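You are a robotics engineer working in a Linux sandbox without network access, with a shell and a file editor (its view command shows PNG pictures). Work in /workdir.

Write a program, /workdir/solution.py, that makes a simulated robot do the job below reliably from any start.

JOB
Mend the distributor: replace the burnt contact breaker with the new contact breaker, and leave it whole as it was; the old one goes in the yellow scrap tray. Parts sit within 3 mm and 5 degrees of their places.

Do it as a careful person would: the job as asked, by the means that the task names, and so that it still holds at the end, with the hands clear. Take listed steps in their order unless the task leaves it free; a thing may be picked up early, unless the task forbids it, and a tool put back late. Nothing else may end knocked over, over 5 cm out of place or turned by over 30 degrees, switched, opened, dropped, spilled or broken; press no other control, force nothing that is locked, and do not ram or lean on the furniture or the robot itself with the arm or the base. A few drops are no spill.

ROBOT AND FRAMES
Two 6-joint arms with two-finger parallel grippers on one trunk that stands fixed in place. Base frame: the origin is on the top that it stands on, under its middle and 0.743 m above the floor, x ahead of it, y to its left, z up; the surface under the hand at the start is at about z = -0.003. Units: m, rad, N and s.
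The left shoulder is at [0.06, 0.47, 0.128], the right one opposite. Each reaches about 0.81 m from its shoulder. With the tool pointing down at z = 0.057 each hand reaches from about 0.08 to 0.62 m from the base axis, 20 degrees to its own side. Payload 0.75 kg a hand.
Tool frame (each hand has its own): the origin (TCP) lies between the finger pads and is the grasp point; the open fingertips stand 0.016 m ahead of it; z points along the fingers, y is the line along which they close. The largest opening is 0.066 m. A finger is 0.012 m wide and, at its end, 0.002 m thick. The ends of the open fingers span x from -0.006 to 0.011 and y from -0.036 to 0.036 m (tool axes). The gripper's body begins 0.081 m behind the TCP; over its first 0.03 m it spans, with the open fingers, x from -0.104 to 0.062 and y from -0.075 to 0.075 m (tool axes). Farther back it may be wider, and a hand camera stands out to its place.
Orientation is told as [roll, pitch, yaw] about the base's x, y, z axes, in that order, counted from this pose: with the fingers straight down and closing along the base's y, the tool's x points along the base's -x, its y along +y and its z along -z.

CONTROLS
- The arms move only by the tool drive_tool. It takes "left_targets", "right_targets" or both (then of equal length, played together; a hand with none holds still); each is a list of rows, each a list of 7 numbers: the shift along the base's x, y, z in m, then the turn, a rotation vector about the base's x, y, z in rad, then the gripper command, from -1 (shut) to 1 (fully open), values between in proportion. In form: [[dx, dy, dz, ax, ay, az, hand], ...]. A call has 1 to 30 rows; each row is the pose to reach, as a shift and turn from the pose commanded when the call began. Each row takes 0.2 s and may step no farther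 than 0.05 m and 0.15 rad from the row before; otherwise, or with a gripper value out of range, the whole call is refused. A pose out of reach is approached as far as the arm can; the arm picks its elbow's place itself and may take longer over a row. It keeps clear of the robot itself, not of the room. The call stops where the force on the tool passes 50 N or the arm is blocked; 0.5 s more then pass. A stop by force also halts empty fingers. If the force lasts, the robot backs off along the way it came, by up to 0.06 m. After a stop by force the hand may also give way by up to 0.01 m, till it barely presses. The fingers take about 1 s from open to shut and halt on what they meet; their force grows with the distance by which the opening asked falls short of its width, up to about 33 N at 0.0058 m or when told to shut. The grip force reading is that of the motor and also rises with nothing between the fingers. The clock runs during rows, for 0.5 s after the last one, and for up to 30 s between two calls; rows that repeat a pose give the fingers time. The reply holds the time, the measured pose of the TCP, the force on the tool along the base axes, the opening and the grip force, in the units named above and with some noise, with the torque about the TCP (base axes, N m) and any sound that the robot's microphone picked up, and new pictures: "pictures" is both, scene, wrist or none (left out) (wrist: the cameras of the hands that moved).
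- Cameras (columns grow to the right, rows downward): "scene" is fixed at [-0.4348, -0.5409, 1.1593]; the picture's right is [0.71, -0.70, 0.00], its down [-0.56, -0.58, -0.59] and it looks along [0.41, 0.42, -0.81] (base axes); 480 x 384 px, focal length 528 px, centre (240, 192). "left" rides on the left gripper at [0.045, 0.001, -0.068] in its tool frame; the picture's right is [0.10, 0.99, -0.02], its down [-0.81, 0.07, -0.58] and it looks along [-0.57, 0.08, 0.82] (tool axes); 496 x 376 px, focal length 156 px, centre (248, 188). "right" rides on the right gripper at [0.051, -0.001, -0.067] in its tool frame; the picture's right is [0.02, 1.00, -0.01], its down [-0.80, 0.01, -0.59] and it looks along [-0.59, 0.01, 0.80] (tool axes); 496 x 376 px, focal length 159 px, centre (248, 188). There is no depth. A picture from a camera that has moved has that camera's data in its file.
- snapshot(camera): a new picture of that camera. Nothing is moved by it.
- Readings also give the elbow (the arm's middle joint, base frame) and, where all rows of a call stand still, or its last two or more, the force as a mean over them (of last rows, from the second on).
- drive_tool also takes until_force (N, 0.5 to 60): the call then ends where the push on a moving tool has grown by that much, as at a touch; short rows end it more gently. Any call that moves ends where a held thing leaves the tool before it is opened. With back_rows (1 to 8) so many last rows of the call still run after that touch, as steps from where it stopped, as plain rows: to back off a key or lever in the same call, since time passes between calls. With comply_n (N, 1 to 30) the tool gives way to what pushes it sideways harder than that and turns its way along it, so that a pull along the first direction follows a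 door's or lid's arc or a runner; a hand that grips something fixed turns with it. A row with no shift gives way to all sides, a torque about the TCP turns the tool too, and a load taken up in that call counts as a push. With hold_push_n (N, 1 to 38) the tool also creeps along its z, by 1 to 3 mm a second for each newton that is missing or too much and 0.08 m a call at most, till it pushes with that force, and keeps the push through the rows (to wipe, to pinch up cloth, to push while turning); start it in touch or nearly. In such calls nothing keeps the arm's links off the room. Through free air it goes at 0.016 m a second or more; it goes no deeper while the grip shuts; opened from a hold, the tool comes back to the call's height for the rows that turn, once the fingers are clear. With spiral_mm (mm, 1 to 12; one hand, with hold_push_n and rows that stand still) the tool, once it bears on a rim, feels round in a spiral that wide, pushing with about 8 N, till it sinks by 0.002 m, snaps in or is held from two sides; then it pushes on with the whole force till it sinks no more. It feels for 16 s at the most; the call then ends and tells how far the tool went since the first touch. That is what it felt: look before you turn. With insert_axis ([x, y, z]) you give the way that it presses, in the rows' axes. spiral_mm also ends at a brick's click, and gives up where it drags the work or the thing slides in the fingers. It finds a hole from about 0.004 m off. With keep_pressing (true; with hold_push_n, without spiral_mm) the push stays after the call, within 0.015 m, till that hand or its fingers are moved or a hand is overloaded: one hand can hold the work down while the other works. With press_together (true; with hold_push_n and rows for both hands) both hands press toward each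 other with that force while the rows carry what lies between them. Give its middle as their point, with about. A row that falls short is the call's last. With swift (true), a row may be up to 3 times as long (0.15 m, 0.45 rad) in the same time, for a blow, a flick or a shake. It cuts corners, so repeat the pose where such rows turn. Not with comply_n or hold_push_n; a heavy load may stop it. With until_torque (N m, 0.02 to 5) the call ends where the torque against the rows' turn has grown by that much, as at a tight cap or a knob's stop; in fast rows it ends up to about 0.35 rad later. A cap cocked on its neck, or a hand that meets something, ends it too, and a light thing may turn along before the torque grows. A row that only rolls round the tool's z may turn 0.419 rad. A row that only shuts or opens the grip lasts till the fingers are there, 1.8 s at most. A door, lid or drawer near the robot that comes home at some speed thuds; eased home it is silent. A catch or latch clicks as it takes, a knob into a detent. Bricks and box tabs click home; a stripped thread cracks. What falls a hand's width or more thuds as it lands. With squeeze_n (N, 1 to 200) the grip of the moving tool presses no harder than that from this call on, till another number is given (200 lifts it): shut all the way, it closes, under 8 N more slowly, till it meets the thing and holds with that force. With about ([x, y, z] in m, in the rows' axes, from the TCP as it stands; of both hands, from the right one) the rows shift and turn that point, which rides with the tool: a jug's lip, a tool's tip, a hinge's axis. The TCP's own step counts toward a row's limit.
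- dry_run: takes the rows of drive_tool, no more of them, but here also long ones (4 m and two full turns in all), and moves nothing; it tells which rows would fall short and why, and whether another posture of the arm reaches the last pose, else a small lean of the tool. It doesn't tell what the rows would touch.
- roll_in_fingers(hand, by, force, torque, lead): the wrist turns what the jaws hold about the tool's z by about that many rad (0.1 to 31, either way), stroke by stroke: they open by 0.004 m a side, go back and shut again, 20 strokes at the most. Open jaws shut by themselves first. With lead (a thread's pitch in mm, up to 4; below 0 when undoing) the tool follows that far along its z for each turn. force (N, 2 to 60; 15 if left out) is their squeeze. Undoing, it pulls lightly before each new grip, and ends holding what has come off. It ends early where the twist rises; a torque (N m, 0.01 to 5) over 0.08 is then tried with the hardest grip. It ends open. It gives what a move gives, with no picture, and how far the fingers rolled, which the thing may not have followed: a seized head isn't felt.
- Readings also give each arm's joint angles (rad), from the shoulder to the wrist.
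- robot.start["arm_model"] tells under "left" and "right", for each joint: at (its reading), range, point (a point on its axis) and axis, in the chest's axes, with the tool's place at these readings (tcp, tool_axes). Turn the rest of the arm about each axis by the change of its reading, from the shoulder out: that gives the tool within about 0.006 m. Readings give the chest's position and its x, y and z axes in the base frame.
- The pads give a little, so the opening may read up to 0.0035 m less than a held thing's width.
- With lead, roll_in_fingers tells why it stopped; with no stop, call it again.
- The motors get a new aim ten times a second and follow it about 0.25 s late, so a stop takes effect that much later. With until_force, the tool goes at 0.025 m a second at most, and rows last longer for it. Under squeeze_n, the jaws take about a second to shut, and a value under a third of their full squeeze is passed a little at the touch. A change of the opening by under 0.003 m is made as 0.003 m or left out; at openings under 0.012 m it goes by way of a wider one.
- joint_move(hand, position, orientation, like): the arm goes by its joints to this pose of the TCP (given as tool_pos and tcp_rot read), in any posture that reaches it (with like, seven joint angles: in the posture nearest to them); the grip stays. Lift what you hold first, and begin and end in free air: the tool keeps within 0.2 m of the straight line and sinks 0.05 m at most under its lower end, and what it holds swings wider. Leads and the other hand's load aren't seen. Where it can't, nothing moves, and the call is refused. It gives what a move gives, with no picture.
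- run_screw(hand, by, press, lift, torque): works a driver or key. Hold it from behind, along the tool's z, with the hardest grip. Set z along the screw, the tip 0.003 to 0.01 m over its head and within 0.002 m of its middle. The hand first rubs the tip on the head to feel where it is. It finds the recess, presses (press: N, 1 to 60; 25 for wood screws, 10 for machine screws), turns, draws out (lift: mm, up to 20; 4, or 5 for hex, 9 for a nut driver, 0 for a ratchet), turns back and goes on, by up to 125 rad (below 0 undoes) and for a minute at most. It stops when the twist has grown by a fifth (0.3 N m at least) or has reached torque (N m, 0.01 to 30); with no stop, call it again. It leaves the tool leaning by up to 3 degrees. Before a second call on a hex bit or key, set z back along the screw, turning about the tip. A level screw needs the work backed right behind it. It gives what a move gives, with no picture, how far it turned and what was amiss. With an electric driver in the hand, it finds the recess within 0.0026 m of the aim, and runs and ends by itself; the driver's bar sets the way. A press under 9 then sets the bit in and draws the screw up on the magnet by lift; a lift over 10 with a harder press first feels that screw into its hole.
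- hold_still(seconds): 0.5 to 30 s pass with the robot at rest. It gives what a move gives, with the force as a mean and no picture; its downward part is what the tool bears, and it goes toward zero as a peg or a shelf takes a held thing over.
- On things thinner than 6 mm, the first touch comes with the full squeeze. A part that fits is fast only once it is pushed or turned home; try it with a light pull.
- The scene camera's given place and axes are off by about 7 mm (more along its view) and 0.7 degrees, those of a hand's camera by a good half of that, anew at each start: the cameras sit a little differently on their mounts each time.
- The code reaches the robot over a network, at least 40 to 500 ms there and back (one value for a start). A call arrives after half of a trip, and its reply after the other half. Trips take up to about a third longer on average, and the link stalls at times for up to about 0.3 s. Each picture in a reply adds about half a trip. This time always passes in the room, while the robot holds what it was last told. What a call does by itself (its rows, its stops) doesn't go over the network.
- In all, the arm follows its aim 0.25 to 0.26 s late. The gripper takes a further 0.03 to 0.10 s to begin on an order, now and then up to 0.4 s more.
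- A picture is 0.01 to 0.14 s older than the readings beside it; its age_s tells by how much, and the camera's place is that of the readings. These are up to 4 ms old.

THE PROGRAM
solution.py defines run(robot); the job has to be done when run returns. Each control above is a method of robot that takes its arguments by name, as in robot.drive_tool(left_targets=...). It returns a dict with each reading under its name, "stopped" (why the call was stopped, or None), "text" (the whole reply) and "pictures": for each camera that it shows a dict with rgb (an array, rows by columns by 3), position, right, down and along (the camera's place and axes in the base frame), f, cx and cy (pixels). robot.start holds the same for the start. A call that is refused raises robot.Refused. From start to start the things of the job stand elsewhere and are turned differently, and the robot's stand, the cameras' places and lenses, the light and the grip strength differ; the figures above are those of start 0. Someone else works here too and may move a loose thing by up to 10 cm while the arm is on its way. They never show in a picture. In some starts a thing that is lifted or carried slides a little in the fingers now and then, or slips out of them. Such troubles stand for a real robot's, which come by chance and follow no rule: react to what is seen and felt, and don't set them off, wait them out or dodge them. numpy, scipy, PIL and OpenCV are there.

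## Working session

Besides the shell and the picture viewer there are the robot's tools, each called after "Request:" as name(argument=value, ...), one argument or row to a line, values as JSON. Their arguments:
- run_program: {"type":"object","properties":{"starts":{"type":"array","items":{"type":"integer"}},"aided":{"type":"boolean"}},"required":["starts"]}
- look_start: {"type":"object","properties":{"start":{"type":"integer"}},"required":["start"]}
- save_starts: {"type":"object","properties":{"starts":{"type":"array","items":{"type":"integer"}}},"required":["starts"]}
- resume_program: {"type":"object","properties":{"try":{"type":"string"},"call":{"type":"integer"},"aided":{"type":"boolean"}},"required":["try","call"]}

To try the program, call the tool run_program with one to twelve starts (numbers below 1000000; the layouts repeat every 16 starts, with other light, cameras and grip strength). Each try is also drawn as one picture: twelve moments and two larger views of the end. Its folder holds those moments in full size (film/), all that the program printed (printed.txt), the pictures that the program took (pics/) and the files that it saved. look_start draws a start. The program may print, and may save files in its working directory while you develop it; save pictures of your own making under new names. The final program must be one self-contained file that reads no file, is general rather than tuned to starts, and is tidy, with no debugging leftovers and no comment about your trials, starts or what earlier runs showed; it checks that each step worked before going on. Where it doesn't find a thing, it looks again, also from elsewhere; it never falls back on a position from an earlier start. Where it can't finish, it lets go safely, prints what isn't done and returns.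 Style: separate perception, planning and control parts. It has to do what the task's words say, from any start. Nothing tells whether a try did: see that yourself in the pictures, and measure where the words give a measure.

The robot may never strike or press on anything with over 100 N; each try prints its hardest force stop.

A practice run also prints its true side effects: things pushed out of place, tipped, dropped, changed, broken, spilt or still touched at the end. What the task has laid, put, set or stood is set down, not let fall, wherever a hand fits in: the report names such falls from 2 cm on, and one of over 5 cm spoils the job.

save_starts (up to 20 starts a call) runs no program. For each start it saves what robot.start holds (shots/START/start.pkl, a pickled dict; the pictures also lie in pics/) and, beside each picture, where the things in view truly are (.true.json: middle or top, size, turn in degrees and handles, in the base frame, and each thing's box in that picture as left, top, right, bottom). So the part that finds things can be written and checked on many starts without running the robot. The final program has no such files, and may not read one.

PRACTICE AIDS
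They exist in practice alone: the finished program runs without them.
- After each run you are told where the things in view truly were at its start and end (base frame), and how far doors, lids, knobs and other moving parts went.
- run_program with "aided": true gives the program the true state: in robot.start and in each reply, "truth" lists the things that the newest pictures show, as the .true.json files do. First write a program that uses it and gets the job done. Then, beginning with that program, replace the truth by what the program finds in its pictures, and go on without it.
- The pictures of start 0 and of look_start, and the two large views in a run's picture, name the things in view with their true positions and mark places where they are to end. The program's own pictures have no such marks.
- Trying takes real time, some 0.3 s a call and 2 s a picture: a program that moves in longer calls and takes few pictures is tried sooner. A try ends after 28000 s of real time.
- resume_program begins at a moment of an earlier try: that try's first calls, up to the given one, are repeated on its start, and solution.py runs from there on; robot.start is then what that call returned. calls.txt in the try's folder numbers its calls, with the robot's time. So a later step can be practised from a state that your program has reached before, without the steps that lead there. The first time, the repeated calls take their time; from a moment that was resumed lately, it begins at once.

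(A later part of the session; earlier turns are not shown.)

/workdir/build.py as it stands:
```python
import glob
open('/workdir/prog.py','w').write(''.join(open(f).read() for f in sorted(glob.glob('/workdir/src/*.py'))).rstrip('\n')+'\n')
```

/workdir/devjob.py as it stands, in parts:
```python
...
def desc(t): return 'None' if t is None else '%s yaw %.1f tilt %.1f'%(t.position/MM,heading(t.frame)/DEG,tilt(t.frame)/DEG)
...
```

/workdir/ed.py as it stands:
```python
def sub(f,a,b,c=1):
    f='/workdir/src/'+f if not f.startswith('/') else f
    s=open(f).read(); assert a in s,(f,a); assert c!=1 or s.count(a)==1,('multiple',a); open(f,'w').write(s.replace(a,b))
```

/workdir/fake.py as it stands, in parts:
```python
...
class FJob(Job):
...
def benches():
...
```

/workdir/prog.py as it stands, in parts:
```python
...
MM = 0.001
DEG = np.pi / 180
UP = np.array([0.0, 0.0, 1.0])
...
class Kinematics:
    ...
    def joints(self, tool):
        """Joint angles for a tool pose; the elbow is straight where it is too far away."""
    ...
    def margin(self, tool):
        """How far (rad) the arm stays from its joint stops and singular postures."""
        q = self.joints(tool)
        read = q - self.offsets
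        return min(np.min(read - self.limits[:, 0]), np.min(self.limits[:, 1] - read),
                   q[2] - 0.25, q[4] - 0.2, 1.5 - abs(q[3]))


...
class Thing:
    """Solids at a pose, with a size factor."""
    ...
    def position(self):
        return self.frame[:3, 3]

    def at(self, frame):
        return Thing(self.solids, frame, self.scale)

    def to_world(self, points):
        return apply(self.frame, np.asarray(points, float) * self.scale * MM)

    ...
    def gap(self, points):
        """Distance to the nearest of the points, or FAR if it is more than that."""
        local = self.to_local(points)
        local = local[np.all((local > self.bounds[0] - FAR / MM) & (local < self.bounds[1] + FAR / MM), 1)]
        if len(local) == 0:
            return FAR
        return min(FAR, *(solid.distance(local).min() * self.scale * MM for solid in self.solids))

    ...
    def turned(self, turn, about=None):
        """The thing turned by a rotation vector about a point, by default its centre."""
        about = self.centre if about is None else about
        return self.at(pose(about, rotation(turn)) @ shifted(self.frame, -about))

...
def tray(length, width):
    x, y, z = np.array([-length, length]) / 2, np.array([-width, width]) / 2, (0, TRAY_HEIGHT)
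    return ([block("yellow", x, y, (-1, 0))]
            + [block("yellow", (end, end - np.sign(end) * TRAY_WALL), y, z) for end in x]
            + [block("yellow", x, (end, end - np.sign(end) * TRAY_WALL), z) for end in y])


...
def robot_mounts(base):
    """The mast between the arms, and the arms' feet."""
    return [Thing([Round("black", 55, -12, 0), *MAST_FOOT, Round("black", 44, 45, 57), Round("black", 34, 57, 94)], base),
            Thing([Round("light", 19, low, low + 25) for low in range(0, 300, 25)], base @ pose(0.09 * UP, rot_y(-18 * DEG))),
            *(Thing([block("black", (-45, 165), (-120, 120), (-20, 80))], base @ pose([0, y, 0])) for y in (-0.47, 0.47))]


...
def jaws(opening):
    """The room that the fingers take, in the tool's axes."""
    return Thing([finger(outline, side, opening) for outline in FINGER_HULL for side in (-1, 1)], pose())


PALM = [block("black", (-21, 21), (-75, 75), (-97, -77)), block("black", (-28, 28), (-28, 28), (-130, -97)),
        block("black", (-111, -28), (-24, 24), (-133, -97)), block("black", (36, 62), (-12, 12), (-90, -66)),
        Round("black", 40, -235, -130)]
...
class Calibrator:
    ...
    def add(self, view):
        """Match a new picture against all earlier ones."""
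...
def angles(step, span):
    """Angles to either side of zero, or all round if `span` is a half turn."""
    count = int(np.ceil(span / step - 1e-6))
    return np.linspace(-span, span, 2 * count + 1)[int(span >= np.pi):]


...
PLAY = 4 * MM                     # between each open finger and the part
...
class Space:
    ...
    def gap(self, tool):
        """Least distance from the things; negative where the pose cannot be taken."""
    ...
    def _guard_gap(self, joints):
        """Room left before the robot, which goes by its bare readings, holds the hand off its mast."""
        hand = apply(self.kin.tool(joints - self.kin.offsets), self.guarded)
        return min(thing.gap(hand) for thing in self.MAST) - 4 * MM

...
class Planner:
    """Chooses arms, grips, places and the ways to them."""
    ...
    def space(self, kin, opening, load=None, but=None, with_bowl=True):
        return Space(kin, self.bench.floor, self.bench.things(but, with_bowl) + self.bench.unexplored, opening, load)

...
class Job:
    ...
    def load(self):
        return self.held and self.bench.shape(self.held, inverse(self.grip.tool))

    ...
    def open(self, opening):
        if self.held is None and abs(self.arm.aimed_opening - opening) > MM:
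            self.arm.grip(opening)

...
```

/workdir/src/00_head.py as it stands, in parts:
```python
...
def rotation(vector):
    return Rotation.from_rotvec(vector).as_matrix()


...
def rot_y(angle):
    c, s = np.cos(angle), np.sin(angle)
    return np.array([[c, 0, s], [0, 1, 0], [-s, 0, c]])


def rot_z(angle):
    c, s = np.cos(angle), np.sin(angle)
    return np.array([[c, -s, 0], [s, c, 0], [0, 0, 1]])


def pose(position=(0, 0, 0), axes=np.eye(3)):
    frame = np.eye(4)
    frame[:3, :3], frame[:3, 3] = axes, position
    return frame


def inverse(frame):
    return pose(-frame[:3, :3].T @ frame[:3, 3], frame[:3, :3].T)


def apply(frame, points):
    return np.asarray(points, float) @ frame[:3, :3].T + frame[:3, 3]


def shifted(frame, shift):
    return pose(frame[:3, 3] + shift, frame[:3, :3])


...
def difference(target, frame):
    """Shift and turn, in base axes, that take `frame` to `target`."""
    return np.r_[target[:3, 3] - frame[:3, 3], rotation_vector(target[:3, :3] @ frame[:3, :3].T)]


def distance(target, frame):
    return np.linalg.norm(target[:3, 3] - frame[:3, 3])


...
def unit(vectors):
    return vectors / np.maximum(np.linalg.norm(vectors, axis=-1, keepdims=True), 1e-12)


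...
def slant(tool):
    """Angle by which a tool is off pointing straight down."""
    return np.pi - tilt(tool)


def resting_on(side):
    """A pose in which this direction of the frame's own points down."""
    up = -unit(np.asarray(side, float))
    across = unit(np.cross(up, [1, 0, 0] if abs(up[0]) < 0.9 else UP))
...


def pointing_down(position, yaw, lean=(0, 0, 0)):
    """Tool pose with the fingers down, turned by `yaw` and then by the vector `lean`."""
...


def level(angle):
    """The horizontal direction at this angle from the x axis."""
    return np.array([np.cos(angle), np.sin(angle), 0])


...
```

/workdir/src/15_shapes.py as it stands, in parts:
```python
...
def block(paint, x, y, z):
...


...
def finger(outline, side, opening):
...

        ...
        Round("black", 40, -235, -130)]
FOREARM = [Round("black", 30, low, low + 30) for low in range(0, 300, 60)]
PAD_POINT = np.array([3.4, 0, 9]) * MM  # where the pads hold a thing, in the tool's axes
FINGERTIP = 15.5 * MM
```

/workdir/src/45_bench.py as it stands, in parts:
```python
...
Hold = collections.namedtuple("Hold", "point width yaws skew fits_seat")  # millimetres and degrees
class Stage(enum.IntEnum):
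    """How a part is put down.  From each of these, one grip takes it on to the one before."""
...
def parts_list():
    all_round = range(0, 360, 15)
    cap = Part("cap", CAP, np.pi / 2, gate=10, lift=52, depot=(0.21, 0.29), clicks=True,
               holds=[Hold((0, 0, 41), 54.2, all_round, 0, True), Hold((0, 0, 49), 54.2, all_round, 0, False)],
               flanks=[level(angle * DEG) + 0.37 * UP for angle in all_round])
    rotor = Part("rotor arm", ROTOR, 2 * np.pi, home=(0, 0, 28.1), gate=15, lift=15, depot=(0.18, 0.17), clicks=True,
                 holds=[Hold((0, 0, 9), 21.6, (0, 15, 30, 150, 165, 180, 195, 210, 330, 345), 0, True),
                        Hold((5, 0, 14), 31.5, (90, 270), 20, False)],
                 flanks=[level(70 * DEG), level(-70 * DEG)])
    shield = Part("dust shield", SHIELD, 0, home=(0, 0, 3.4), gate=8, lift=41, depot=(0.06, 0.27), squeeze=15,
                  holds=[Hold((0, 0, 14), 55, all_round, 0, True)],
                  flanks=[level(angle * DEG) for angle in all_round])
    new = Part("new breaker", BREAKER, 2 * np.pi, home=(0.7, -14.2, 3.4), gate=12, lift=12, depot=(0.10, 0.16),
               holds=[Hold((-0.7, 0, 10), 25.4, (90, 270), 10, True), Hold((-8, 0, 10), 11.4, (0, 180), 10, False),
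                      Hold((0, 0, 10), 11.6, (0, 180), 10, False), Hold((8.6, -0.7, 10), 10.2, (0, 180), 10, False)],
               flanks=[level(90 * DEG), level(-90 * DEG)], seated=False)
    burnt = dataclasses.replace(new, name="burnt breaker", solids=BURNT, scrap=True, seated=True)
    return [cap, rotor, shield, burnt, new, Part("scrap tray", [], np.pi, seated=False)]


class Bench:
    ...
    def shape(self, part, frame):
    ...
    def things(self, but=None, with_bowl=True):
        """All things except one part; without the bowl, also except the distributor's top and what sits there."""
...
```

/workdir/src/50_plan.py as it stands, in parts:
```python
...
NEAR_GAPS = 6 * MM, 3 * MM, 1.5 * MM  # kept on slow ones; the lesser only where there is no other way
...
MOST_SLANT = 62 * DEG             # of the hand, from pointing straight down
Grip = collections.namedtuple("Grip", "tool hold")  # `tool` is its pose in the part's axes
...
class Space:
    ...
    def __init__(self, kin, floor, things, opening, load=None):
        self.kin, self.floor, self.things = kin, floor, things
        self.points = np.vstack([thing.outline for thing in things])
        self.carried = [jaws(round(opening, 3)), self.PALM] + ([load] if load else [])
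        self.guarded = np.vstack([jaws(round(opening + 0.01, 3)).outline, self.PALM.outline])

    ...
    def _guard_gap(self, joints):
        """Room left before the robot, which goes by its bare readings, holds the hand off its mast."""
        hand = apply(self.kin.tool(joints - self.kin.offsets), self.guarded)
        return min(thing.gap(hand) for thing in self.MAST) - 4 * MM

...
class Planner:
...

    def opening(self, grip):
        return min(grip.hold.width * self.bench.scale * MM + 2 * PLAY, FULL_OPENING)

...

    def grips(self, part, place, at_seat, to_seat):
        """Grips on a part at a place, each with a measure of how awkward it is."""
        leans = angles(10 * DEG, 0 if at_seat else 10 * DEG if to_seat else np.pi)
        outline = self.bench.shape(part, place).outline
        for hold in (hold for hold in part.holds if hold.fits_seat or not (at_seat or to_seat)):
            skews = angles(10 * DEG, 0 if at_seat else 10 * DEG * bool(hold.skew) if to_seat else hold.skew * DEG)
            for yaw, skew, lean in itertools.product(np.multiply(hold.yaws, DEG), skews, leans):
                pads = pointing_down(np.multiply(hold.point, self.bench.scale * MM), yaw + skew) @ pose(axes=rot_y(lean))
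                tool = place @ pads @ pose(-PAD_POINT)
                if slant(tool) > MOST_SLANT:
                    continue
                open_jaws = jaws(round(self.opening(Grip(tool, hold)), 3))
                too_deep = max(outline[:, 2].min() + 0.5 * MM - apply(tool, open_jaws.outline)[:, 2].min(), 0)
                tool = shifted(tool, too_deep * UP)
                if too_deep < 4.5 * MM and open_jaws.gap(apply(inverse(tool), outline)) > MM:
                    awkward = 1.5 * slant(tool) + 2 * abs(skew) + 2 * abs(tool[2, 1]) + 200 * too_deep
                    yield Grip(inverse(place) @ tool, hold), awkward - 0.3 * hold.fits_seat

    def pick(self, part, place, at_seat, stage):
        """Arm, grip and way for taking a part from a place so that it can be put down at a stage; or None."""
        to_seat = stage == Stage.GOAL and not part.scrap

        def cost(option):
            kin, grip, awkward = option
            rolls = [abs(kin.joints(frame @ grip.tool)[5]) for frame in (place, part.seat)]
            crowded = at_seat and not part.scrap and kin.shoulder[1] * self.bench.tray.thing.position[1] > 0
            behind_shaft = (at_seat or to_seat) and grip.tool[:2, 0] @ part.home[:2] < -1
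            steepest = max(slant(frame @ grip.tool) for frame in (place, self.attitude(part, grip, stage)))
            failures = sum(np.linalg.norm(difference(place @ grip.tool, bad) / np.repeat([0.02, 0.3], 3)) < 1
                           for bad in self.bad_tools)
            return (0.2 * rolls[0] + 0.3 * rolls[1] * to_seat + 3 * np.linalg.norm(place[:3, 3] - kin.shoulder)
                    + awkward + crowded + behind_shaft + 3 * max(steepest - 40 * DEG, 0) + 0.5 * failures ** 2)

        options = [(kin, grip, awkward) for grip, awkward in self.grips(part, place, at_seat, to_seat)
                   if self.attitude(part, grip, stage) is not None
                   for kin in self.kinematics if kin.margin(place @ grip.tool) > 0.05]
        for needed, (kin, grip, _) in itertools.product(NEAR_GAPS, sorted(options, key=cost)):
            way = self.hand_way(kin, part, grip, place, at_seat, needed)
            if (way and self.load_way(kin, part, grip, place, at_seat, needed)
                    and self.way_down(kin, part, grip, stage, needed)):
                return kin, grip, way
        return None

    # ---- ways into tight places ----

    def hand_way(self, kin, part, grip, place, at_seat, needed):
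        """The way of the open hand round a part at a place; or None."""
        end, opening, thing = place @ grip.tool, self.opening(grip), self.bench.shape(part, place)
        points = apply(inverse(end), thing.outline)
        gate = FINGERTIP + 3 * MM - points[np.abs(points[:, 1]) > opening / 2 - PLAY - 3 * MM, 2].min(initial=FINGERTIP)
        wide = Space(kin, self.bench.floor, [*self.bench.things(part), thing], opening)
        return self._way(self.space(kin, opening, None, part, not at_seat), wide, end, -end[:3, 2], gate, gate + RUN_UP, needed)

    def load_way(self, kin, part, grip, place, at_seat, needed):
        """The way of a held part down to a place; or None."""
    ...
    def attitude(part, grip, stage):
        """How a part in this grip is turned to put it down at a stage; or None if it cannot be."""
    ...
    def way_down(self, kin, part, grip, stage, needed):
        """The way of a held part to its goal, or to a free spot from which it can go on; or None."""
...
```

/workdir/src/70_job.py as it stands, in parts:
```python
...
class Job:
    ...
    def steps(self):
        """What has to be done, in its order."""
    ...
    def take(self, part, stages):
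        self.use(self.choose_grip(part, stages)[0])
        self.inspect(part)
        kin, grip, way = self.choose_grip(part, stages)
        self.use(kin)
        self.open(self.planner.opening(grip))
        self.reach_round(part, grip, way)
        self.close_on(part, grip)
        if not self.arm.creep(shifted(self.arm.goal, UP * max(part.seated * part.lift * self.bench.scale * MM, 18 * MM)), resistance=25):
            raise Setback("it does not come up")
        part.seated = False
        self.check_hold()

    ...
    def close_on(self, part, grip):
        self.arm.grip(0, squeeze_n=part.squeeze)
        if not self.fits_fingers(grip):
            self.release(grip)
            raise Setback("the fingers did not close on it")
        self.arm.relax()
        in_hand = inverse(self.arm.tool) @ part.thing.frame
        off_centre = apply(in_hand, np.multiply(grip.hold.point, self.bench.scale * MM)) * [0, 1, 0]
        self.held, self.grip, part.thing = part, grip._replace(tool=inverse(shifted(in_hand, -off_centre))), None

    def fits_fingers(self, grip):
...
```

```bash
cd /workdir && cat > t42.py <<'E'
from vis import *
S=[x for x in pickle.load(open('guard.pkl','rb')) if x[0]==6]
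M=robot_mounts(pose())[:2]
from collections import defaultdict
R=defaultdict(list)
sol=[Thing([s],M[0].frame) for s in M[0].solids]+[M[1]]
for s,w,T,sh,az,r,ry,lean in S:
    T=shifted(T,(sh-.0005)*level(az))
    H=[Thing(jaws(round(w,3)).solids[:2],T),Thing(jaws(round(w,3)).solids[2:],T)]+[Thing([p],T) for p in PALM]
    G=np.array([[min(m.gap(h.outline),h.gap(m.outline)) for m in sol] for h in H]); i,j=np.unravel_index(G.argmin(),G.shape); R[int(i),int(j)].append(G.min()/MM)
    if i==0:
        P=H[0].outline; d=sol[j].solids[0].distance(P/MM); p=apply(inverse(T),P[d.argmin()])/MM; u=-level(np.arctan2(*P[d.argmin()][[1,0]]))@T[:3,:3]
        print('%d gap %5.1f at x%5.0f y%5.0f z%5.0f dir x%5.2f y%5.2f z%5.2f h %.0f'%(j,G.min()/MM,p[0],abs(p[1])-w*500,p[2],u[0],u[1]*np.sign(p[1]),u[2],P[d.argmin()][2]/MM))
for k in sorted(R): print(k,len(R[k]),np.percentile(R[k],[0,10,50,90,100]))
E
python t42.py | sort -k3 -n | cut -c1-110
```

```text
1 gap  -9.0 at x    9 y    2 z   16 dir x 0.68 y 0.20 z 0.71 h 10
1 gap  -7.4 at x   -3 y    2 z   15 dir x-0.70 y 0.00 z 0.72 h 8
1 gap  -7.3 at x    9 y    0 z   15 dir x 0.78 y-0.28 z 0.57 h 7
1 gap  -7.0 at x    9 y    1 z   16 dir x 0.74 y-0.02 z 0.67 h 12
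1 gap  -6.6 at x   10 y    3 z   12 dir x 0.81 y 0.12 z 0.57 h 8
1 gap  -6.3 at x    9 y   -0 z   15 dir x 0.82 y-0.09 z 0.56 h 8
1 gap  -5.4 at x    9 y    2 z   16 dir x 0.83 y 0.00 z 0.56 h 10
1 gap  -4.6 at x    9 y   -0 z   15 dir x 0.74 y-0.49 z 0.45 h 8
1 gap  -4.6 at x   -3 y    2 z   15 dir x-0.74 y-0.14 z 0.65 h 11
1 gap  -4.3 at x    9 y    2 z   16 dir x 0.73 y-0.09 z 0.67 h 18
1 gap  -3.9 at x   -3 y    2 z   15 dir x-0.78 y-0.10 z 0.62 h 11
1 gap  -3.7 at x   -3 y    2 z   15 dir x-0.82 y 0.08 z 0.57 h 7
1 gap  -3.2 at x    9 y    2 z   15 dir x 0.62 y 0.54 z 0.56 h 10
1 gap  -2.6 at x   -3 y    2 z   15 dir x-0.84 y-0.02 z 0.54 h 9
1 gap  -2.3 at x   -3 y   -0 z   14 dir x-0.50 y-0.66 z 0.56 h 19
1 gap  -2.2 at x    9 y    0 z   15 dir x 0.93 y-0.01 z 0.38 h 5
1 gap  -2.2 at x    9 y    2 z   15 dir x 0.66 y 0.48 z 0.58 h 15
1 gap  -1.7 at x   -3 y    2 z   15 dir x-0.80 y-0.15 z 0.58 h 15
1 gap  -1.4 at x   20 y   -0 z  -20 dir x 0.99 y 0.11 z 0.11 h 44
1 gap  -1.3 at x    9 y   -0 z   15 dir x 0.74 y-0.55 z 0.39 h 14
0 gap  -1.2 at x    4 y    2 z   16 dir x-0.45 y 0.74 z 0.51 h -1
1 gap  -0.9 at x   22 y   15 z  -23 dir x 0.94 y 0.17 z 0.30 h 44
1 gap  -0.8 at x    9 y    2 z   15 dir x 0.93 y 0.12 z 0.35 h 8
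1 gap  -0.7 at x   -3 y    2 z   15 dir x-0.82 y-0.15 z 0.55 h 16
1 gap  -0.5 at x   22 y   15 z  -23 dir x 0.96 y 0.27 z 0.09 h 44
1 gap  -0.2 at x   18 y   11 z  -12 dir x 0.99 y-0.05 z 0.16 h 43
1 gap  -0.2 at x   22 y   15 z  -23 dir x 0.94 y 0.13 z 0.32 h 44
1 gap   0.1 at x    9 y    2 z   15 dir x 0.83 y 0.36 z 0.42 h 8
1 gap   0.1 at x    9 y   -0 z   15 dir x 0.64 y-0.26 z 0.72 h 25
1 gap   0.1 at x   -3 y   -0 z   14 dir x-0.60 y-0.58 z 0.55 h 23
1 gap   0.1 at x   20 y   13 z  -18 dir x 0.96 y-0.11 z 0.25 h 43
1 gap   0.2 at x   20 y    0 z  -20 dir x 0.96 y 0.13 z 0.25 h 45
1 gap   0.2 at x   21 y   14 z  -21 dir x 0.97 y-0.04 z 0.25 h 44
1 gap   0.2 at x   22 y   15 z  -23 dir x 0.94 y 0.32 z-0.07 h 43
0 gap   0.3 at x   -2 y    2 z   16 dir x-0.67 y 0.59 z 0.45 h 0
1 gap   0.3 at x   23 y   16 z  -26 dir x 0.91 y 0.40 z-0.05 h 45
1 gap   0.4 at x    9 y    1 z   16 dir x 0.66 y 0.28 z 0.70 h 25
1 gap   0.4 at x   23 y   16 z  -26 dir x 0.93 y 0.37 z-0.06 h 46
0 gap   0.5 at x   -1 y    2 z   16 dir x-0.56 y 0.72 z 0.41 h 1
1 gap   0.6 at x   -3 y    2 z   15 dir x-0.66 y 0.45 z 0.61 h 21
1 gap   0.7 at x   -3 y    2 z   15 dir x-0.71 y 0.43 z 0.56 h 16
1 gap   0.7 at x   -3 y    2 z   15 dir x-0.81 y-0.07 z 0.58 h 24
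1 gap   0.8 at x   -3 y    2 z   15 dir x-0.77 y 0.28 z 0.58 h 20
1 gap   0.8 at x   -3 y    2 z   15 dir x-0.81 y-0.05 z 0.59 h 20
1 gap   0.8 at x   -3 y   -0 z   14 dir x-0.60 y-0.54 z 0.59 h 23
1 gap   0.9 at x    9 y    2 z   16 dir x 0.90 y 0.02 z 0.44 h 21
2 gap   0.9 at x   31 y   25 z  -51 dir x 0.90 y 0.42 z-0.14 h 58
(0, 3) 1 [5.39 5.39 5.39 5.39 5.39]
(3, 3) 1 [1.55 1.55 1.55 1.55 1.55]
(5, 2) 1 [-8.16 -8.16 -8.16 -8.16 -8.16]
1 gap   1.0 at x   -3 y    2 z   15 dir x-0.82 y 0.05 z 0.57 h 22
1 gap   1.0 at x   -3 y   -0 z   14 dir x-0.91 y-0.09 z 0.41 h 14
2 gap   1.2 at x   27 y   21 z  -40 dir x 0.80 y 0.60 z-0.04 h 58
1 gap   1.3 at x   -3 y    2 z   15 dir x-0.43 y 0.75 z 0.50 h 13
1 gap   1.3 at x   -3 y    2 z   15 dir x-0.64 y 0.59 z 0.49 h 7
1 gap   1.3 at x   21 y   14 z  -21 dir x 0.74 y 0.55 z 0.39 h 43
1 gap   1.4 at x    9 y    2 z   15 dir x 0.56 y 0.57 z 0.60 h 25
1 gap   1.4 at x    9 y    2 z   15 dir x 0.63 y 0.50 z 0.59 h 24
1 gap   1.4 at x   -3 y   -0 z   14 dir x-0.50 y-0.64 z 0.59 h 27
1 gap   1.4 at x   16 y   10 z   -7 dir x 0.91 y 0.20 z 0.36 h 36
1 gap   1.5 at x    9 y   -0 z   15 dir x 0.82 y-0.25 z 0.52 h 26
1 gap   1.5 at x   18 y   11 z  -12 dir x 0.84 y 0.43 z 0.33 h 44
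1 gap   1.6 at x    9 y    2 z   15 dir x 0.74 y 0.39 z 0.54 h 23
2 gap   1.6 at x   30 y   24 z  -48 dir x 0.78 y 0.62 z-0.10 h 57
1 gap   1.7 at x    9 y   -0 z   15 dir x 0.89 y-0.19 z 0.41 h 24
1 gap   1.7 at x   -3 y    2 z   15 dir x-0.73 y 0.39 z 0.57 h 21
1 gap   1.7 at x   -3 y    2 z   15 dir x-0.93 y 0.05 z 0.37 h 7
1 gap   1.7 at x   21 y   14 z  -21 dir x 0.78 y 0.48 z 0.41 h 45
1 gap   1.8 at x   -3 y    2 z   15 dir x-0.85 y 0.03 z 0.53 h 20
1 gap   1.8 at x   10 y    3 z   12 dir x 0.62 y 0.66 z 0.43 h 15
1 gap   1.8 at x   10 y    3 z   12 dir x 0.77 y 0.48 z 0.42 h 19
1 gap   1.8 at x   15 y    9 z   -4 dir x 0.90 y 0.23 z 0.37 h 39
1 gap   1.8 at x   19 y   12 z  -15 dir x 0.71 y 0.60 z 0.36 h 45
1 gap   1.8 at x   19 y   12 z  -15 dir x 0.89 y 0.43 z 0.13 h 44
1 gap   1.8 at x   23 y   16 z  -26 dir x 0.67 y 0.71 z 0.20 h 46
(1, 2) 2 [0.02 0.42 2.01 3.60 4.00]
(5, 1) 2 [ 0.39  2.02  8.52 15.02 16.65]
1 gap   2.0 at x    9 y    2 z   15 dir x 0.83 y 0.18 z 0.53 h 27
1 gap   2.2 at x   20 y   13 z  -18 dir x 0.70 y 0.68 z 0.23 h 44
1 gap   2.4 at x   -3 y    2 z   15 dir x-0.46 y 0.75 z 0.48 h 24
1 gap   2.4 at x   12 y    5 z    7 dir x 0.45 y 0.79 z 0.42 h 17
1 gap   2.5 at x   16 y   10 z   -7 dir x 0.81 y 0.42 z 0.41 h 36
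1 gap   2.6 at x   16 y   10 z   -7 dir x 0.68 y 0.66 z 0.32 h 44
1 gap   2.8 at x    9 y    2 z   15 dir x 0.51 y 0.75 z 0.42 h 22
1 gap   2.8 at x   12 y    5 z    7 dir x 0.81 y 0.42 z 0.41 h 32
1 gap   2.9 at x   22 y   15 z  -23 dir x 0.64 y 0.68 z 0.36 h 45
(6, 4) 3 [-7.84 -6.82 -2.75 -0.80 -0.32]
1 gap   3.1 at x   -3 y    2 z   15 dir x-0.58 y 0.66 z 0.47 h 23
1 gap   3.1 at x   15 y    9 z   -4 dir x 0.56 y 0.75 z 0.35 h 46
1 gap   3.2 at x   17 y   11 z  -10 dir x 0.53 y 0.74 z 0.43 h 34
2 gap   3.2 at x   28 y   22 z  -42 dir x 0.66 y 0.75 z 0.02 h 58
1 gap   3.3 at x   16 y   10 z   -7 dir x 0.65 y 0.74 z 0.20 h 45
1 gap   3.4 at x   -3 y    2 z   15 dir x-0.68 y 0.60 z 0.42 h 11
1 gap   3.4 at x   21 y   14 z  -21 dir x 0.60 y 0.80 z 0.07 h 47
1 gap   3.5 at x   -3 y    2 z   15 dir x-0.50 y 0.75 z 0.44 h 20
1 gap   3.6 at x   18 y   11 z  -12 dir x 0.60 y 0.75 z 0.29 h 47
1 gap   3.9 at x   -7 y    7 z    1 dir x-0.38 y 0.83 z 0.40 h 39
1 gap   3.9 at x   15 y    8 z   -1 dir x 0.36 y 0.89 z 0.28 h 45
(0, 2) 4 [0.87 0.97 1.41 2.75 3.23]
(2, 2) 4 [-2.20 -1.46  0.97  2.90  3.44]
(4, 2) 4 [0.31 0.78 1.87 1.95 1.98]
0 gap   4.0 at x    8 y    2 z   16 dir x-0.36 y 0.84 z 0.40 h 2
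1 gap   4.2 at x   21 y   14 z  -21 dir x 0.43 y 0.90 z 0.12 h 46
1 gap   4.3 at x   15 y    9 z   -4 dir x 0.25 y 0.93 z 0.26 h 46
1 gap   4.5 at x   -8 y    8 z   -1 dir x-0.70 y 0.58 z 0.42 h 27
1 gap   4.6 at x  -12 y   11 z  -12 dir x-0.96 y 0.16 z 0.21 h 46
1 gap   4.7 at x  -10 y   10 z   -7 dir x-0.56 y 0.72 z 0.42 h 34
1 gap   4.8 at x  -10 y   10 z   -7 dir x-0.52 y 0.74 z 0.42 h 37
1 gap   4.8 at x  -13 y   13 z  -18 dir x-0.79 y 0.47 z 0.40 h 43
1 gap   4.9 at x  -11 y   10 z  -10 dir x-0.53 y 0.74 z 0.40 h 44
(0, 0) 5 [-1.17 -0.59  0.47  4.91  5.51]
(4, 3) 5 [-1.78 -1.59  1.07  2.32  2.86]
(5, 4) 5 [-3.69 -2.99 -1.32  0.60  1.38]
1 gap   5.0 at x   19 y   12 z  -15 dir x 0.23 y 0.97 z 0.04 h 48
1 gap   5.2 at x  -12 y   11 z  -12 dir x-0.90 y 0.37 z 0.22 h 46
1 gap   5.2 at x  -12 y   11 z  -12 dir x-0.90 y 0.41 z 0.15 h 47
1 gap   5.2 at x  -15 y   15 z  -23 dir x-0.96 y 0.17 z 0.20 h 47
1 gap   5.3 at x   -9 y    9 z   -4 dir x-0.66 y 0.63 z 0.42 h 38
1 gap   5.3 at x   20 y   13 z  -18 dir x 0.28 y 0.92 z 0.29 h 46
1 gap   5.4 at x  -11 y   11 z  -10 dir x-0.51 y 0.75 z 0.42 h 44
1 gap   5.4 at x  -14 y   14 z  -21 dir x-0.81 y 0.48 z 0.34 h 46
3 gap   5.4 at x  -23 y   25 z  -52 dir x-0.17 y 0.99 z 0.02 h 88
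0 gap   5.5 at x    2 y    2 z   16 dir x-0.65 y 0.65 z 0.39 h 4
1 gap   5.5 at x  -12 y   11 z  -12 dir x-0.43 y 0.83 z 0.35 h 45
1 gap   5.5 at x  -12 y   11 z  -12 dir x-0.73 y 0.65 z 0.20 h 46
1 gap   5.6 at x   21 y   14 z  -21 dir x 0.21 y 0.98 z 0.01 h 47
1 gap   5.6 at x  -15 y   15 z  -23 dir x-0.70 y 0.59 z 0.40 h 46
1 gap   5.7 at x  -13 y   13 z  -18 dir x-0.48 y 0.87 z 0.10 h 48
1 gap   5.7 at x  -13 y   13 z  -18 dir x-0.69 y 0.71 z 0.14 h 46
1 gap   6.0 at x   19 y   12 z  -15 dir x 0.27 y 0.95 z 0.13 h 46
1 gap   6.0 at x  -12 y   11 z  -12 dir x-0.43 y 0.90 z 0.11 h 47
1 gap   6.2 at x  -13 y   13 z  -18 dir x-0.28 y 0.90 z 0.33 h 44
1 gap   6.2 at x  -13 y   13 z  -18 dir x-0.47 y 0.85 z 0.24 h 46
1 gap   6.3 at x  -14 y   14 z  -21 dir x-0.83 y 0.49 z 0.26 h 46
1 gap   6.3 at x  -17 y   17 z  -29 dir x-0.85 y 0.53 z-0.01 h 49
1 gap   6.6 at x   20 y   13 z  -18 dir x 0.24 y 0.95 z 0.20 h 48
1 gap   6.6 at x  -14 y   14 z  -21 dir x-0.32 y 0.94 z 0.14 h 48
1 gap   6.8 at x  -12 y   11 z  -12 dir x 0.16 y 0.99 z-0.05 h 46
1 gap   7.0 at x   20 y   13 z  -18 dir x-0.13 y 0.99 z-0.03 h 48
1 gap   7.0 at x  -18 y   19 z  -34 dir x-0.77 y 0.64 z 0.01 h 47
1 gap   7.2 at x   19 y   12 z  -15 dir x 0.01 y 1.00 z 0.00 h 46
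1 gap   7.6 at x   20 y   13 z  -18 dir x 0.04 y 1.00 z 0.04 h 48
1 gap   8.5 at x  -17 y   17 z  -29 dir x-0.07 y 0.99 z 0.07 h 47
(5, 3) 14 [-8.73 -8.45 -6.02 -1.25 -0.91]
(1, 3) 16 [-6.24 -4.22  1.43  5.21  6.15]
(2, 4) 21 [-2.75 -0.23  1.72  5.76  8.51]
(4, 4) 34 [-5.14 -4.57 -2.67  1.91  3.27]
(0, 1) 121 [-8.99 -3.21  1.79  6.02  8.53]
(2, 3) 132 [-5.00 -2.77 -0.29  3.78  8.45]
```

```bash
cd /workdir && python - <<'E'
from ed import sub
sub('15_shapes.py','''FOREARM = [''','''FOREARM = [''')
sub('15_shapes.py','''FINGERTIP = 15.5 * MM
''','''FINGERTIP = 15.5 * MM


@functools.lru_cache
def guarded_hand(opening):
    """The padded hand that the robot keeps off its own body, in the tool's axes."""
    outline = [(12, 10, 8), (-7, 10, 8), (-30, -52, 34), (33, -52, 34)]
    rail = block("black", (-23, 23), (-84, 84), (-100, -73))
    return Thing([finger(outline, -1, opening), finger(outline, 1, opening), rail, *PALM[1:3]], pose())
''')
sub('50_plan.py',"np.vstack([jaws(round(opening + 0.01, 3)).outline, self.PALM.outline])","guarded_hand(round(opening, 3)).outline")
sub('50_plan.py',"for thing in self.MAST) - 4 * MM","for thing in self.MAST) - MM")
E
python build.py; cat > t42.py <<'E'
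from vis import *
S=[x for x in pickle.load(open('guard.pkl','rb'))]
M=robot_mounts(pose())[:2]
from collections import defaultdict
R=defaultdict(list)
for s,w,T,sh,az,r,ry,lean in S:
    T=shifted(T,(sh-.0005)*level(az))
    G=np.array([[m.gap(Thing([h],T).outline) for m in M] for h in guarded_hand(round(w,3)).solids]); i,j=np.unravel_index(G.argmin(),G.shape); R[s,max(int(i),1),int(j)].append(G.min()/MM)
for k in sorted(R): print(k,len(R[k]),np.percentile(R[k],[0,10,50,90,100]))
E
python t42.py; python t40.py
```

```text
(0, 1, 0) 174 [-9.11 -4.58 -1.50  1.07 28.48]
(0, 2, 0) 130 [-12.03 -10.52  -5.94  -0.88  18.98]
(0, 2, 1) 23 [-9.19 -8.65 -4.19 -0.29  2.21]
(0, 3, 0) 6 [ 1.02  4.74 13.07 22.49 24.79]
(0, 4, 0) 8 [-2.22 -2.03  1.29  2.11  2.36]
(0, 4, 1) 33 [-5.48 -5.12 -3.21  1.44  3.27]
(6, 1, 0) 174 [-8.90 -4.08 -0.64  1.61 29.27]
(6, 2, 0) 132 [-11.42 -10.05  -5.63  -0.51  20.21]
(6, 2, 1) 22 [-8.71 -8.40 -4.80 -0.43  1.01]
(6, 3, 0) 6 [ 1.69  5.52 13.49 23.35 25.71]
(6, 4, 0) 8 [-1.78 -1.44  1.29  2.25  2.87]
(6, 4, 1) 33 [-5.14 -4.59 -2.52  1.95  3.27]
[49.24 60.58 -2.00] yaw 2.8 tilt 0.0 s 1.124 [144.26  59.34  97.18] yaw -89.8 tilt 0.0 s 1.124 [3.58 1.21 0.28]
gap -1.4 guard -1.4 L=1 w25.4 yaw 100 slant 30 read-true [-1.20 -0.55 -2.73] z [ 0.11 -0.49 -0.87]
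[48.65 60.70 -2.35] yaw 3.1 tilt 0.0 s 1.117 [144.07  59.15  97.07] yaw -89.8 tilt 0.4 s 1.118 [ 2.91  1.58 -0.99]
gap -1.5 guard -1.5 L=1 w25.4 yaw 100 slant 30 read-true [-0.56 -0.87 -2.74] z [ 0.11 -0.49 -0.87]
```

```bash
cd /workdir && python - <<'E'
from ed import sub
sub('15_shapes.py',"*PALM[1:3]]","*PALM[1:]]")
E
python build.py; cat > t43.py <<'E'
from fake import *
for n,arms,b in benches():
    if n not in(38,36): continue
    for p in b.parts[:4]: p.thing=None
    pl=Planner(b,[a.kin for a in arms]); part=b.breaker; place=part.thing.frame; print(n,desc(part.thing),desc(b.body),b.mounts[0].position/MM)
    out=[]; kin=pl.kinematics[0]
    for px,yaw,lean,roll in itertools.product((8.6,11,0),range(0,360,10),range(-50,51,10),(0,-15,15)):
        T=place@pointing_down(np.array([px,0,11])*b.scale*MM,yaw*DEG)@pose(axes=rot_y(lean*DEG)@rotation([roll*DEG,0,0]))@pose(-PAD_POINT)
        if kin.margin(T)<.05: continue
        Q=apply(inverse(T),part.thing.outline); Q=Q[(abs(Q[:,0]-.003)<.007+.32*(FINGERTIP-Q[:,2]))&(Q[:,2]<FINGERTIP+.001)]; w=np.ptp(Q[:,1]); c=(Q[:,1].max()+Q[:,1].min())/2
        T=T@pose([0,c,0]); sp=pl.space(kin,w+2*PLAY,None,part); g=sp.gap(T)
        if g>0: out.append((g/MM,sp._guard_gap(kin.joints(T))/MM,px,yaw,lean,roll,w/MM/b.scale,c/MM))
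    seen=set()
    for o in sorted(out,key=lambda o:-o[0]):
        k=(o[2],o[3]%180,o[5]!=0)
        if k not in seen and sum(x[2]==k[2] for x in seen)<9: seen.add(k); print('gap %.1f guard %.1f px %.1f yaw %d lean %d roll %d w %.1f c %.1f'%o)
E
python t43.py
```

```text
36 [44.89 83.18  0.88] yaw 52.4 tilt 0.0 s 1.158 [110.70  23.60 102.84] yaw -91.5 tilt 0.0 s 1.158 [-2.29  0.41 -0.16]
gap 7.7 guard 8.7 px 0.0 yaw 290 lean 0 roll 15 w 23.4 c -2.4
gap 7.6 guard 7.6 px 0.0 yaw 300 lean 0 roll 15 w 22.3 c -2.2
gap 6.9 guard 14.2 px 8.6 yaw 290 lean -50 roll 15 w 24.8 c -11.5
gap 6.8 guard 14.3 px 11.0 yaw 290 lean -50 roll 15 w 24.8 c -14.2
gap 6.6 guard 6.6 px 11.0 yaw 300 lean -20 roll 15 w 22.6 c -13.2
gap 6.4 guard 7.8 px 8.6 yaw 300 lean -10 roll 15 w 22.4 c -10.7
gap 5.9 guard 10.1 px 11.0 yaw 270 lean -50 roll 0 w 25.2 c -13.4
gap 5.9 guard 10.1 px 0.0 yaw 270 lean -50 roll 0 w 25.2 c -0.7
gap 5.9 guard 10.1 px 8.6 yaw 270 lean -50 roll 0 w 25.2 c -10.6
gap 5.7 guard 11.5 px 0.0 yaw 280 lean 0 roll 15 w 24.2 c -2.3
gap 5.7 guard 10.4 px 8.6 yaw 250 lean -50 roll -15 w 27.2 c -10.9
gap 5.5 guard 11.0 px 0.0 yaw 250 lean -50 roll -15 w 24.8 c 0.2
gap 5.4 guard 5.4 px 0.0 yaw 280 lean -50 roll 0 w 25.1 c -0.8
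gap 5.1 guard 5.1 px 8.6 yaw 280 lean -50 roll 0 w 25.1 c -10.6
gap 5.1 guard 5.1 px 11.0 yaw 280 lean -50 roll 0 w 25.1 c -13.4
gap 4.4 guard 8.0 px 11.0 yaw 80 lean 30 roll 0 w 25.1 c 13.4
gap 4.1 guard 7.7 px 8.6 yaw 80 lean 30 roll 0 w 25.1 c 10.6
gap 3.5 guard 10.7 px 0.0 yaw 260 lean -40 roll 0 w 25.1 c -0.8
38 [49.24 60.58 -2.00] yaw 2.8 tilt 0.0 s 1.124 [144.26  59.34  97.18] yaw -89.8 tilt 0.0 s 1.124 [3.58 1.21 0.28]
gap 8.6 guard 8.6 px 11.0 yaw 20 lean 0 roll 15 w 13.4 c 2.6
gap 6.2 guard 6.2 px 8.6 yaw 20 lean 0 roll 15 w 15.1 c 2.7
gap 5.7 guard 5.7 px 11.0 yaw 10 lean 0 roll 15 w 11.3 c 0.5
gap 4.2 guard 4.8 px 0.0 yaw 70 lean 20 roll 15 w 24.0 c -0.6
gap 3.6 guard 3.6 px 8.6 yaw 10 lean 0 roll 15 w 12.7 c 0.9
gap 2.7 guard 2.7 px 0.0 yaw 200 lean -10 roll -15 w 15.9 c 0.4
gap 2.5 guard 2.5 px 11.0 yaw 30 lean 0 roll 15 w 14.7 c 4.1
gap 2.4 guard 5.7 px 0.0 yaw 30 lean 10 roll 15 w 17.4 c -0.7
gap 1.6 guard 1.6 px 8.6 yaw 30 lean 0 roll 15 w 15.8 c 3.5
```

```bash
cd /workdir && python - <<'E'
from ed import sub
f='50_plan.py'
s=open('src/'+f).read()
a=s.index('    def grips(self'); b=s.index('    # ---- ways into tight')
new='''    def grips(self, part, place, at_seat, to_seat):
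        """Grips on a part at a place, each with the tool's pose and a measure of how awkward it is.

        A hand that comes canted tips the part square to its pads as it shuts.
        """
        leans = angles(10 * DEG, 0 if at_seat else 10 * DEG if to_seat else np.pi)
        cants = angles(15 * DEG, 0 if at_seat or to_seat else 15 * DEG)
        outline = self.bench.shape(part, place).outline
        for hold in (hold for hold in part.holds if hold.fits_seat or not (at_seat or to_seat)):
            open_jaws = jaws(round(self.opening(hold), 3))
            skews = angles(10 * DEG, 0 if at_seat else hold.skew * DEG)
            for yaw, skew, lean, cant in itertools.product(np.multiply(hold.yaws, DEG), skews, leans, cants):
                pads = pointing_down(np.multiply(hold.point, self.bench.scale * MM), yaw + skew) @ pose(axes=rot_y(lean))
                tool = place @ pads @ pose(axes=rotation([cant, 0, 0])) @ pose(-PAD_POINT)
                if slant(tool) > MOST_SLANT:
                    continue
                too_deep = max(outline[:, 2].min() + 0.5 * MM - apply(tool, open_jaws.outline)[:, 2].min(), 0)
                tool = shifted(tool, too_deep * UP)
                if too_deep < 4.5 * MM and open_jaws.gap(apply(inverse(tool), outline)) > MM:
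                    grip = Grip(shifted(pads @ pose(-PAD_POINT), too_deep * place[2, :3]), hold)
                    awkward = 1.5 * slant(tool) + 2 * abs(skew) + 3 * abs(cant) + 2 * abs(tool[2, 1]) + 200 * too_deep
                    yield grip, tool, awkward - 0.3 * hold.fits_seat

    def pick(self, part, place, at_seat, stage):
        """Arm, grip and way for taking a part from a place so that it can be put down at a stage; or None."""
        to_seat = stage == Stage.GOAL and not part.scrap

        def cost(option):
            kin, grip, tool, awkward = option
            rolls = 0.2 * abs(kin.joints(tool)[5]) + 0.3 * to_seat * abs(kin.joints(part.seat @ grip.tool)[5])
            crowded = at_seat and not part.scrap and kin.shoulder[1] * self.bench.tray.thing.position[1] > 0
            behind_shaft = (at_seat or to_seat) and grip.tool[:2, 0] @ part.home[:2] < -1
            flattest = max(slant(tool), slant(self.attitude(part, grip, stage) @ grip.tool))
            failures = sum(np.linalg.norm(difference(tool, bad) / np.repeat([0.02, 0.3], 3)) < 1 for bad in self.bad_tools)
            return (rolls + 3 * np.linalg.norm(place[:3, 3] - kin.shoulder) + awkward + crowded + behind_shaft
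                    + 3 * max(flattest - 40 * DEG, 0) + 0.5 * failures ** 2)

        options = [(kin, grip, tool, awkward) for grip, tool, awkward in self.grips(part, place, at_seat, to_seat)
                   if self.attitude(part, grip, stage) is not None for kin in self.kinematics if kin.margin(tool) > 0.05]
        for needed, (kin, grip, tool, _) in itertools.product(NEAR_GAPS, sorted(options, key=cost)):
            as_held = tool @ inverse(grip.tool)
            way = self.hand_way(kin, part, grip, as_held, at_seat, needed)
            if (way and self.load_way(kin, part, grip, as_held, at_seat, needed)
                    and self.way_down(kin, part, grip, stage, needed)):
                return kin, grip, way
        return None

'''
s=s[:a]+new+s[b:]
s=s.replace('''    def opening(self, grip):
        return min(grip.hold.width''','''    def opening(self, hold):
        return min(hold.width''').replace("self.opening(grip)","self.opening(grip.hold)")
open('src/'+f,'w').write(s)
s=open('src/70_job.py').read().replace("planner.opening(grip)","planner.opening(grip.hold)"); open('src/70_job.py','w').write(s)
sub('45_bench.py',"Hold((8.6, -0.7, 10), 10.2,","Hold((10.5, -0.7, 10), 10.2,")
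sub('70_job.py','''        in_hand = inverse(self.arm.tool) @ part.thing.frame
        off_centre = apply(in_hand, np.multiply(grip.hold.point, self.bench.scale * MM)) * [0, 1, 0]
        self.held, self.grip, part.thing = part, grip._replace(tool=inverse(shifted(in_hand, -off_centre))), None
''','''        in_hand = part.thing.at(inverse(self.arm.tool) @ part.thing.frame)
        axis = in_hand.frame[:3, 2]
        squared = in_hand.turned(np.cross(axis, unit(axis * [1, 0, 1])), PAD_POINT)
        centred = shifted(squared.frame, -squared.to_world(grip.hold.point) * [0, 1, 0])
        self.held, self.grip, part.thing = part, Grip(inverse(centred), grip.hold), None
''')
E
python build.py; cat > t44.py <<'E'
from fake import *
rng=np.random.default_rng(int(sys.argv[1]))
for n,arms,b in benches():
    if str(n) not in sys.argv[2:]: continue
    j=FJob(arms,b); j.log=[]
    for name,st in j.steps()[1:5]: st()
    for part,(name,st) in zip((b.breaker,b.shield,b.rotor,b.cap),j.steps()[5:]):
        rests=part.rests(Stage.LYING) if rng.random()<.6 else part.rests(Stage.OVERTURNED) if part is not b.cap else [resting_on([.475,0,.88])]
        R=rests[rng.integers(len(rests))]
        while 1:
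            t=b.shape(part,pose([rng.uniform(0,.22),rng.uniform(-.2,.3),0],rot_z(rng.uniform(0,7)))@R); t=t.at(shifted(t.frame,UP*(b.floor-t.outline[:,2].min())))
            if min(min(o.gap(t.outline),t.gap(o.outline)) for o in b.things(part))>.003: break
        part.thing=t; j.log=[]; t0=time.time()
        try: st()
        except StepFailed as e: j.log.append('FAILED %s'%e); part.thing=b.shape(part,part.seat); part.seated=True; j.held=None
        print(n,desc(t)[:-8],'gap %.0f'%(min(o.gap(t.outline) for o in b.things(part))/MM),'%.0fs'%(time.time()-t0),''.join(j.log),flush=True)
E
(timeout 500 python t44.py 1 32 33 34 35 > a.txt 2>&1 & (timeout 100 python fake.py 38 | sed -E 's/cap\[.*bur\[/bur[/; s/ dus\[.*FAILED/ FAILED/; s/ dus\[.*//'; timeout 400 python t44.py 2 39 40 41) > b.txt 2>&1; wait); cat a.txt b.txt | sed -E 's/ r-?[0-9]+ h[0-9]+//g' | cut -c1-220
```

```text
32 [118.39 -35.13   1.36] yaw -133.8 tilt 90.0 gap 37 19s new[l w25 l10]>2(62,187 l10) new[l w25 l40]>1(58,181 l50) new[l w25 l10]>0(99,64 l10) 
32 [  99.77 -132.98   23.14] yaw 71.7 tilt 90.0 gap 18 5s dus[r w55 l50]>1(28,-262 l40) dus[r w55 l0]>0(110,68 l0) 
32 [165.08 -59.80   6.38] yaw 104.6 tilt 90.0 gap 45 16s rot[l w32 l0]>2(65,186 l0) rot[l w32 l40]>1(60,183 l50) rot[l w22 l0]>0(108,61 l0) 
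32 [  60.92 -119.67   66.01] yaw -151.0 tilt 151.6 gap 29 24s cap[r w54 l62]>2(31,-228 l20) cap[r w54 l52]>2(14,-213 l49) cap[r w54 l50]>1(22,-216 l60) cap[r w54 l0]>0(110,68 l0) 
33 [ 25.49 111.74   1.21] yaw 41.5 tilt 90.0 gap 45 82s new[l w25 l0]>2(101,159 l0) new[l w25 l40]>1(93,156 l50) new[l w25 l0]>0(142,26 l0) 
33 [ 101.05 -168.83   18.16] yaw 77.2 tilt 180.0 gap 22 19s dus[r w55 l40]>2(62,-269 l50) dus[r w55 l48]>1(57,-267 l50) dus[r w55 l0]>0(155,29 l0) 
33 [130.45 -69.95  16.30] yaw 156.9 tilt 180.0 gap 26 44s rot[r w32 l40]>2(187,-129 l50) rot[r w32 l38]>1(183,-128 l51) rot[r w22 l0]>0(155,29 l0) 
33 [150.32 193.55  46.34] yaw -150.8 tilt 110.3 gap 38 13s cap[l w54 l20]>2(169,273 l20) cap[l w54 l50]>1(176,270 l60) cap[l w54 l0]>0(155,22 l0) 
    !! views 2
34 [  42.09 -159.22   11.42] yaw 163.0 tilt 180.0 gap 45 85s new[r w25 l0]>3(60,-157 l0) new[l w25 l40]>2(41,186 l51) new[l w25 l49]>1(35,184 l41) new[l w25 l0]>0(125,80 l0) 
34 [  1.56 122.86  17.10] yaw 108.7 tilt 180.0 gap 37 47s dus[l w55 l40]>2(47,279 l50) dus[l w55 l50]>1(40,278 l51) dus[l w55 l0]>0(139,78 l0) 
38 40s fast 9.9 m in 118, slow 1.30 bur[r w25 l0]>0(147,-214 l0) new[l w10 l15]>1(74,175 l0) new[l w25 l0]>0(132,59 l0)
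39 [170.62 -40.93   2.85] yaw 100.7 tilt 90.0 gap 23 205s new[r w25 l0]>2(95,-207 l0) new[r w25 l39]>1(91,-210 l51) new[r w25 l0]>0(85,57 l0) 
39 [ 44.42 242.22  26.03] yaw -177.3 tilt 90.0 gap 45 12s dus[l w55 l42]>1(57,266 l51) dus[l w55 l0]>0(97,53 l0) 
39 [130.56 231.06  17.59] yaw -4.3 tilt 180.0 gap 5 119s rot[l w22 l20]>3(102,199 l20) rot[l w32 l40]>2(101,200 l53) rot[l w32 l48]>1(94,203 l41) rot[l w22 l0]>0(98,53 l0) 
39 [135.02 214.68  71.65] yaw 19.8 tilt 151.6 gap 37 1s FAILED no hand gets at the cap
```

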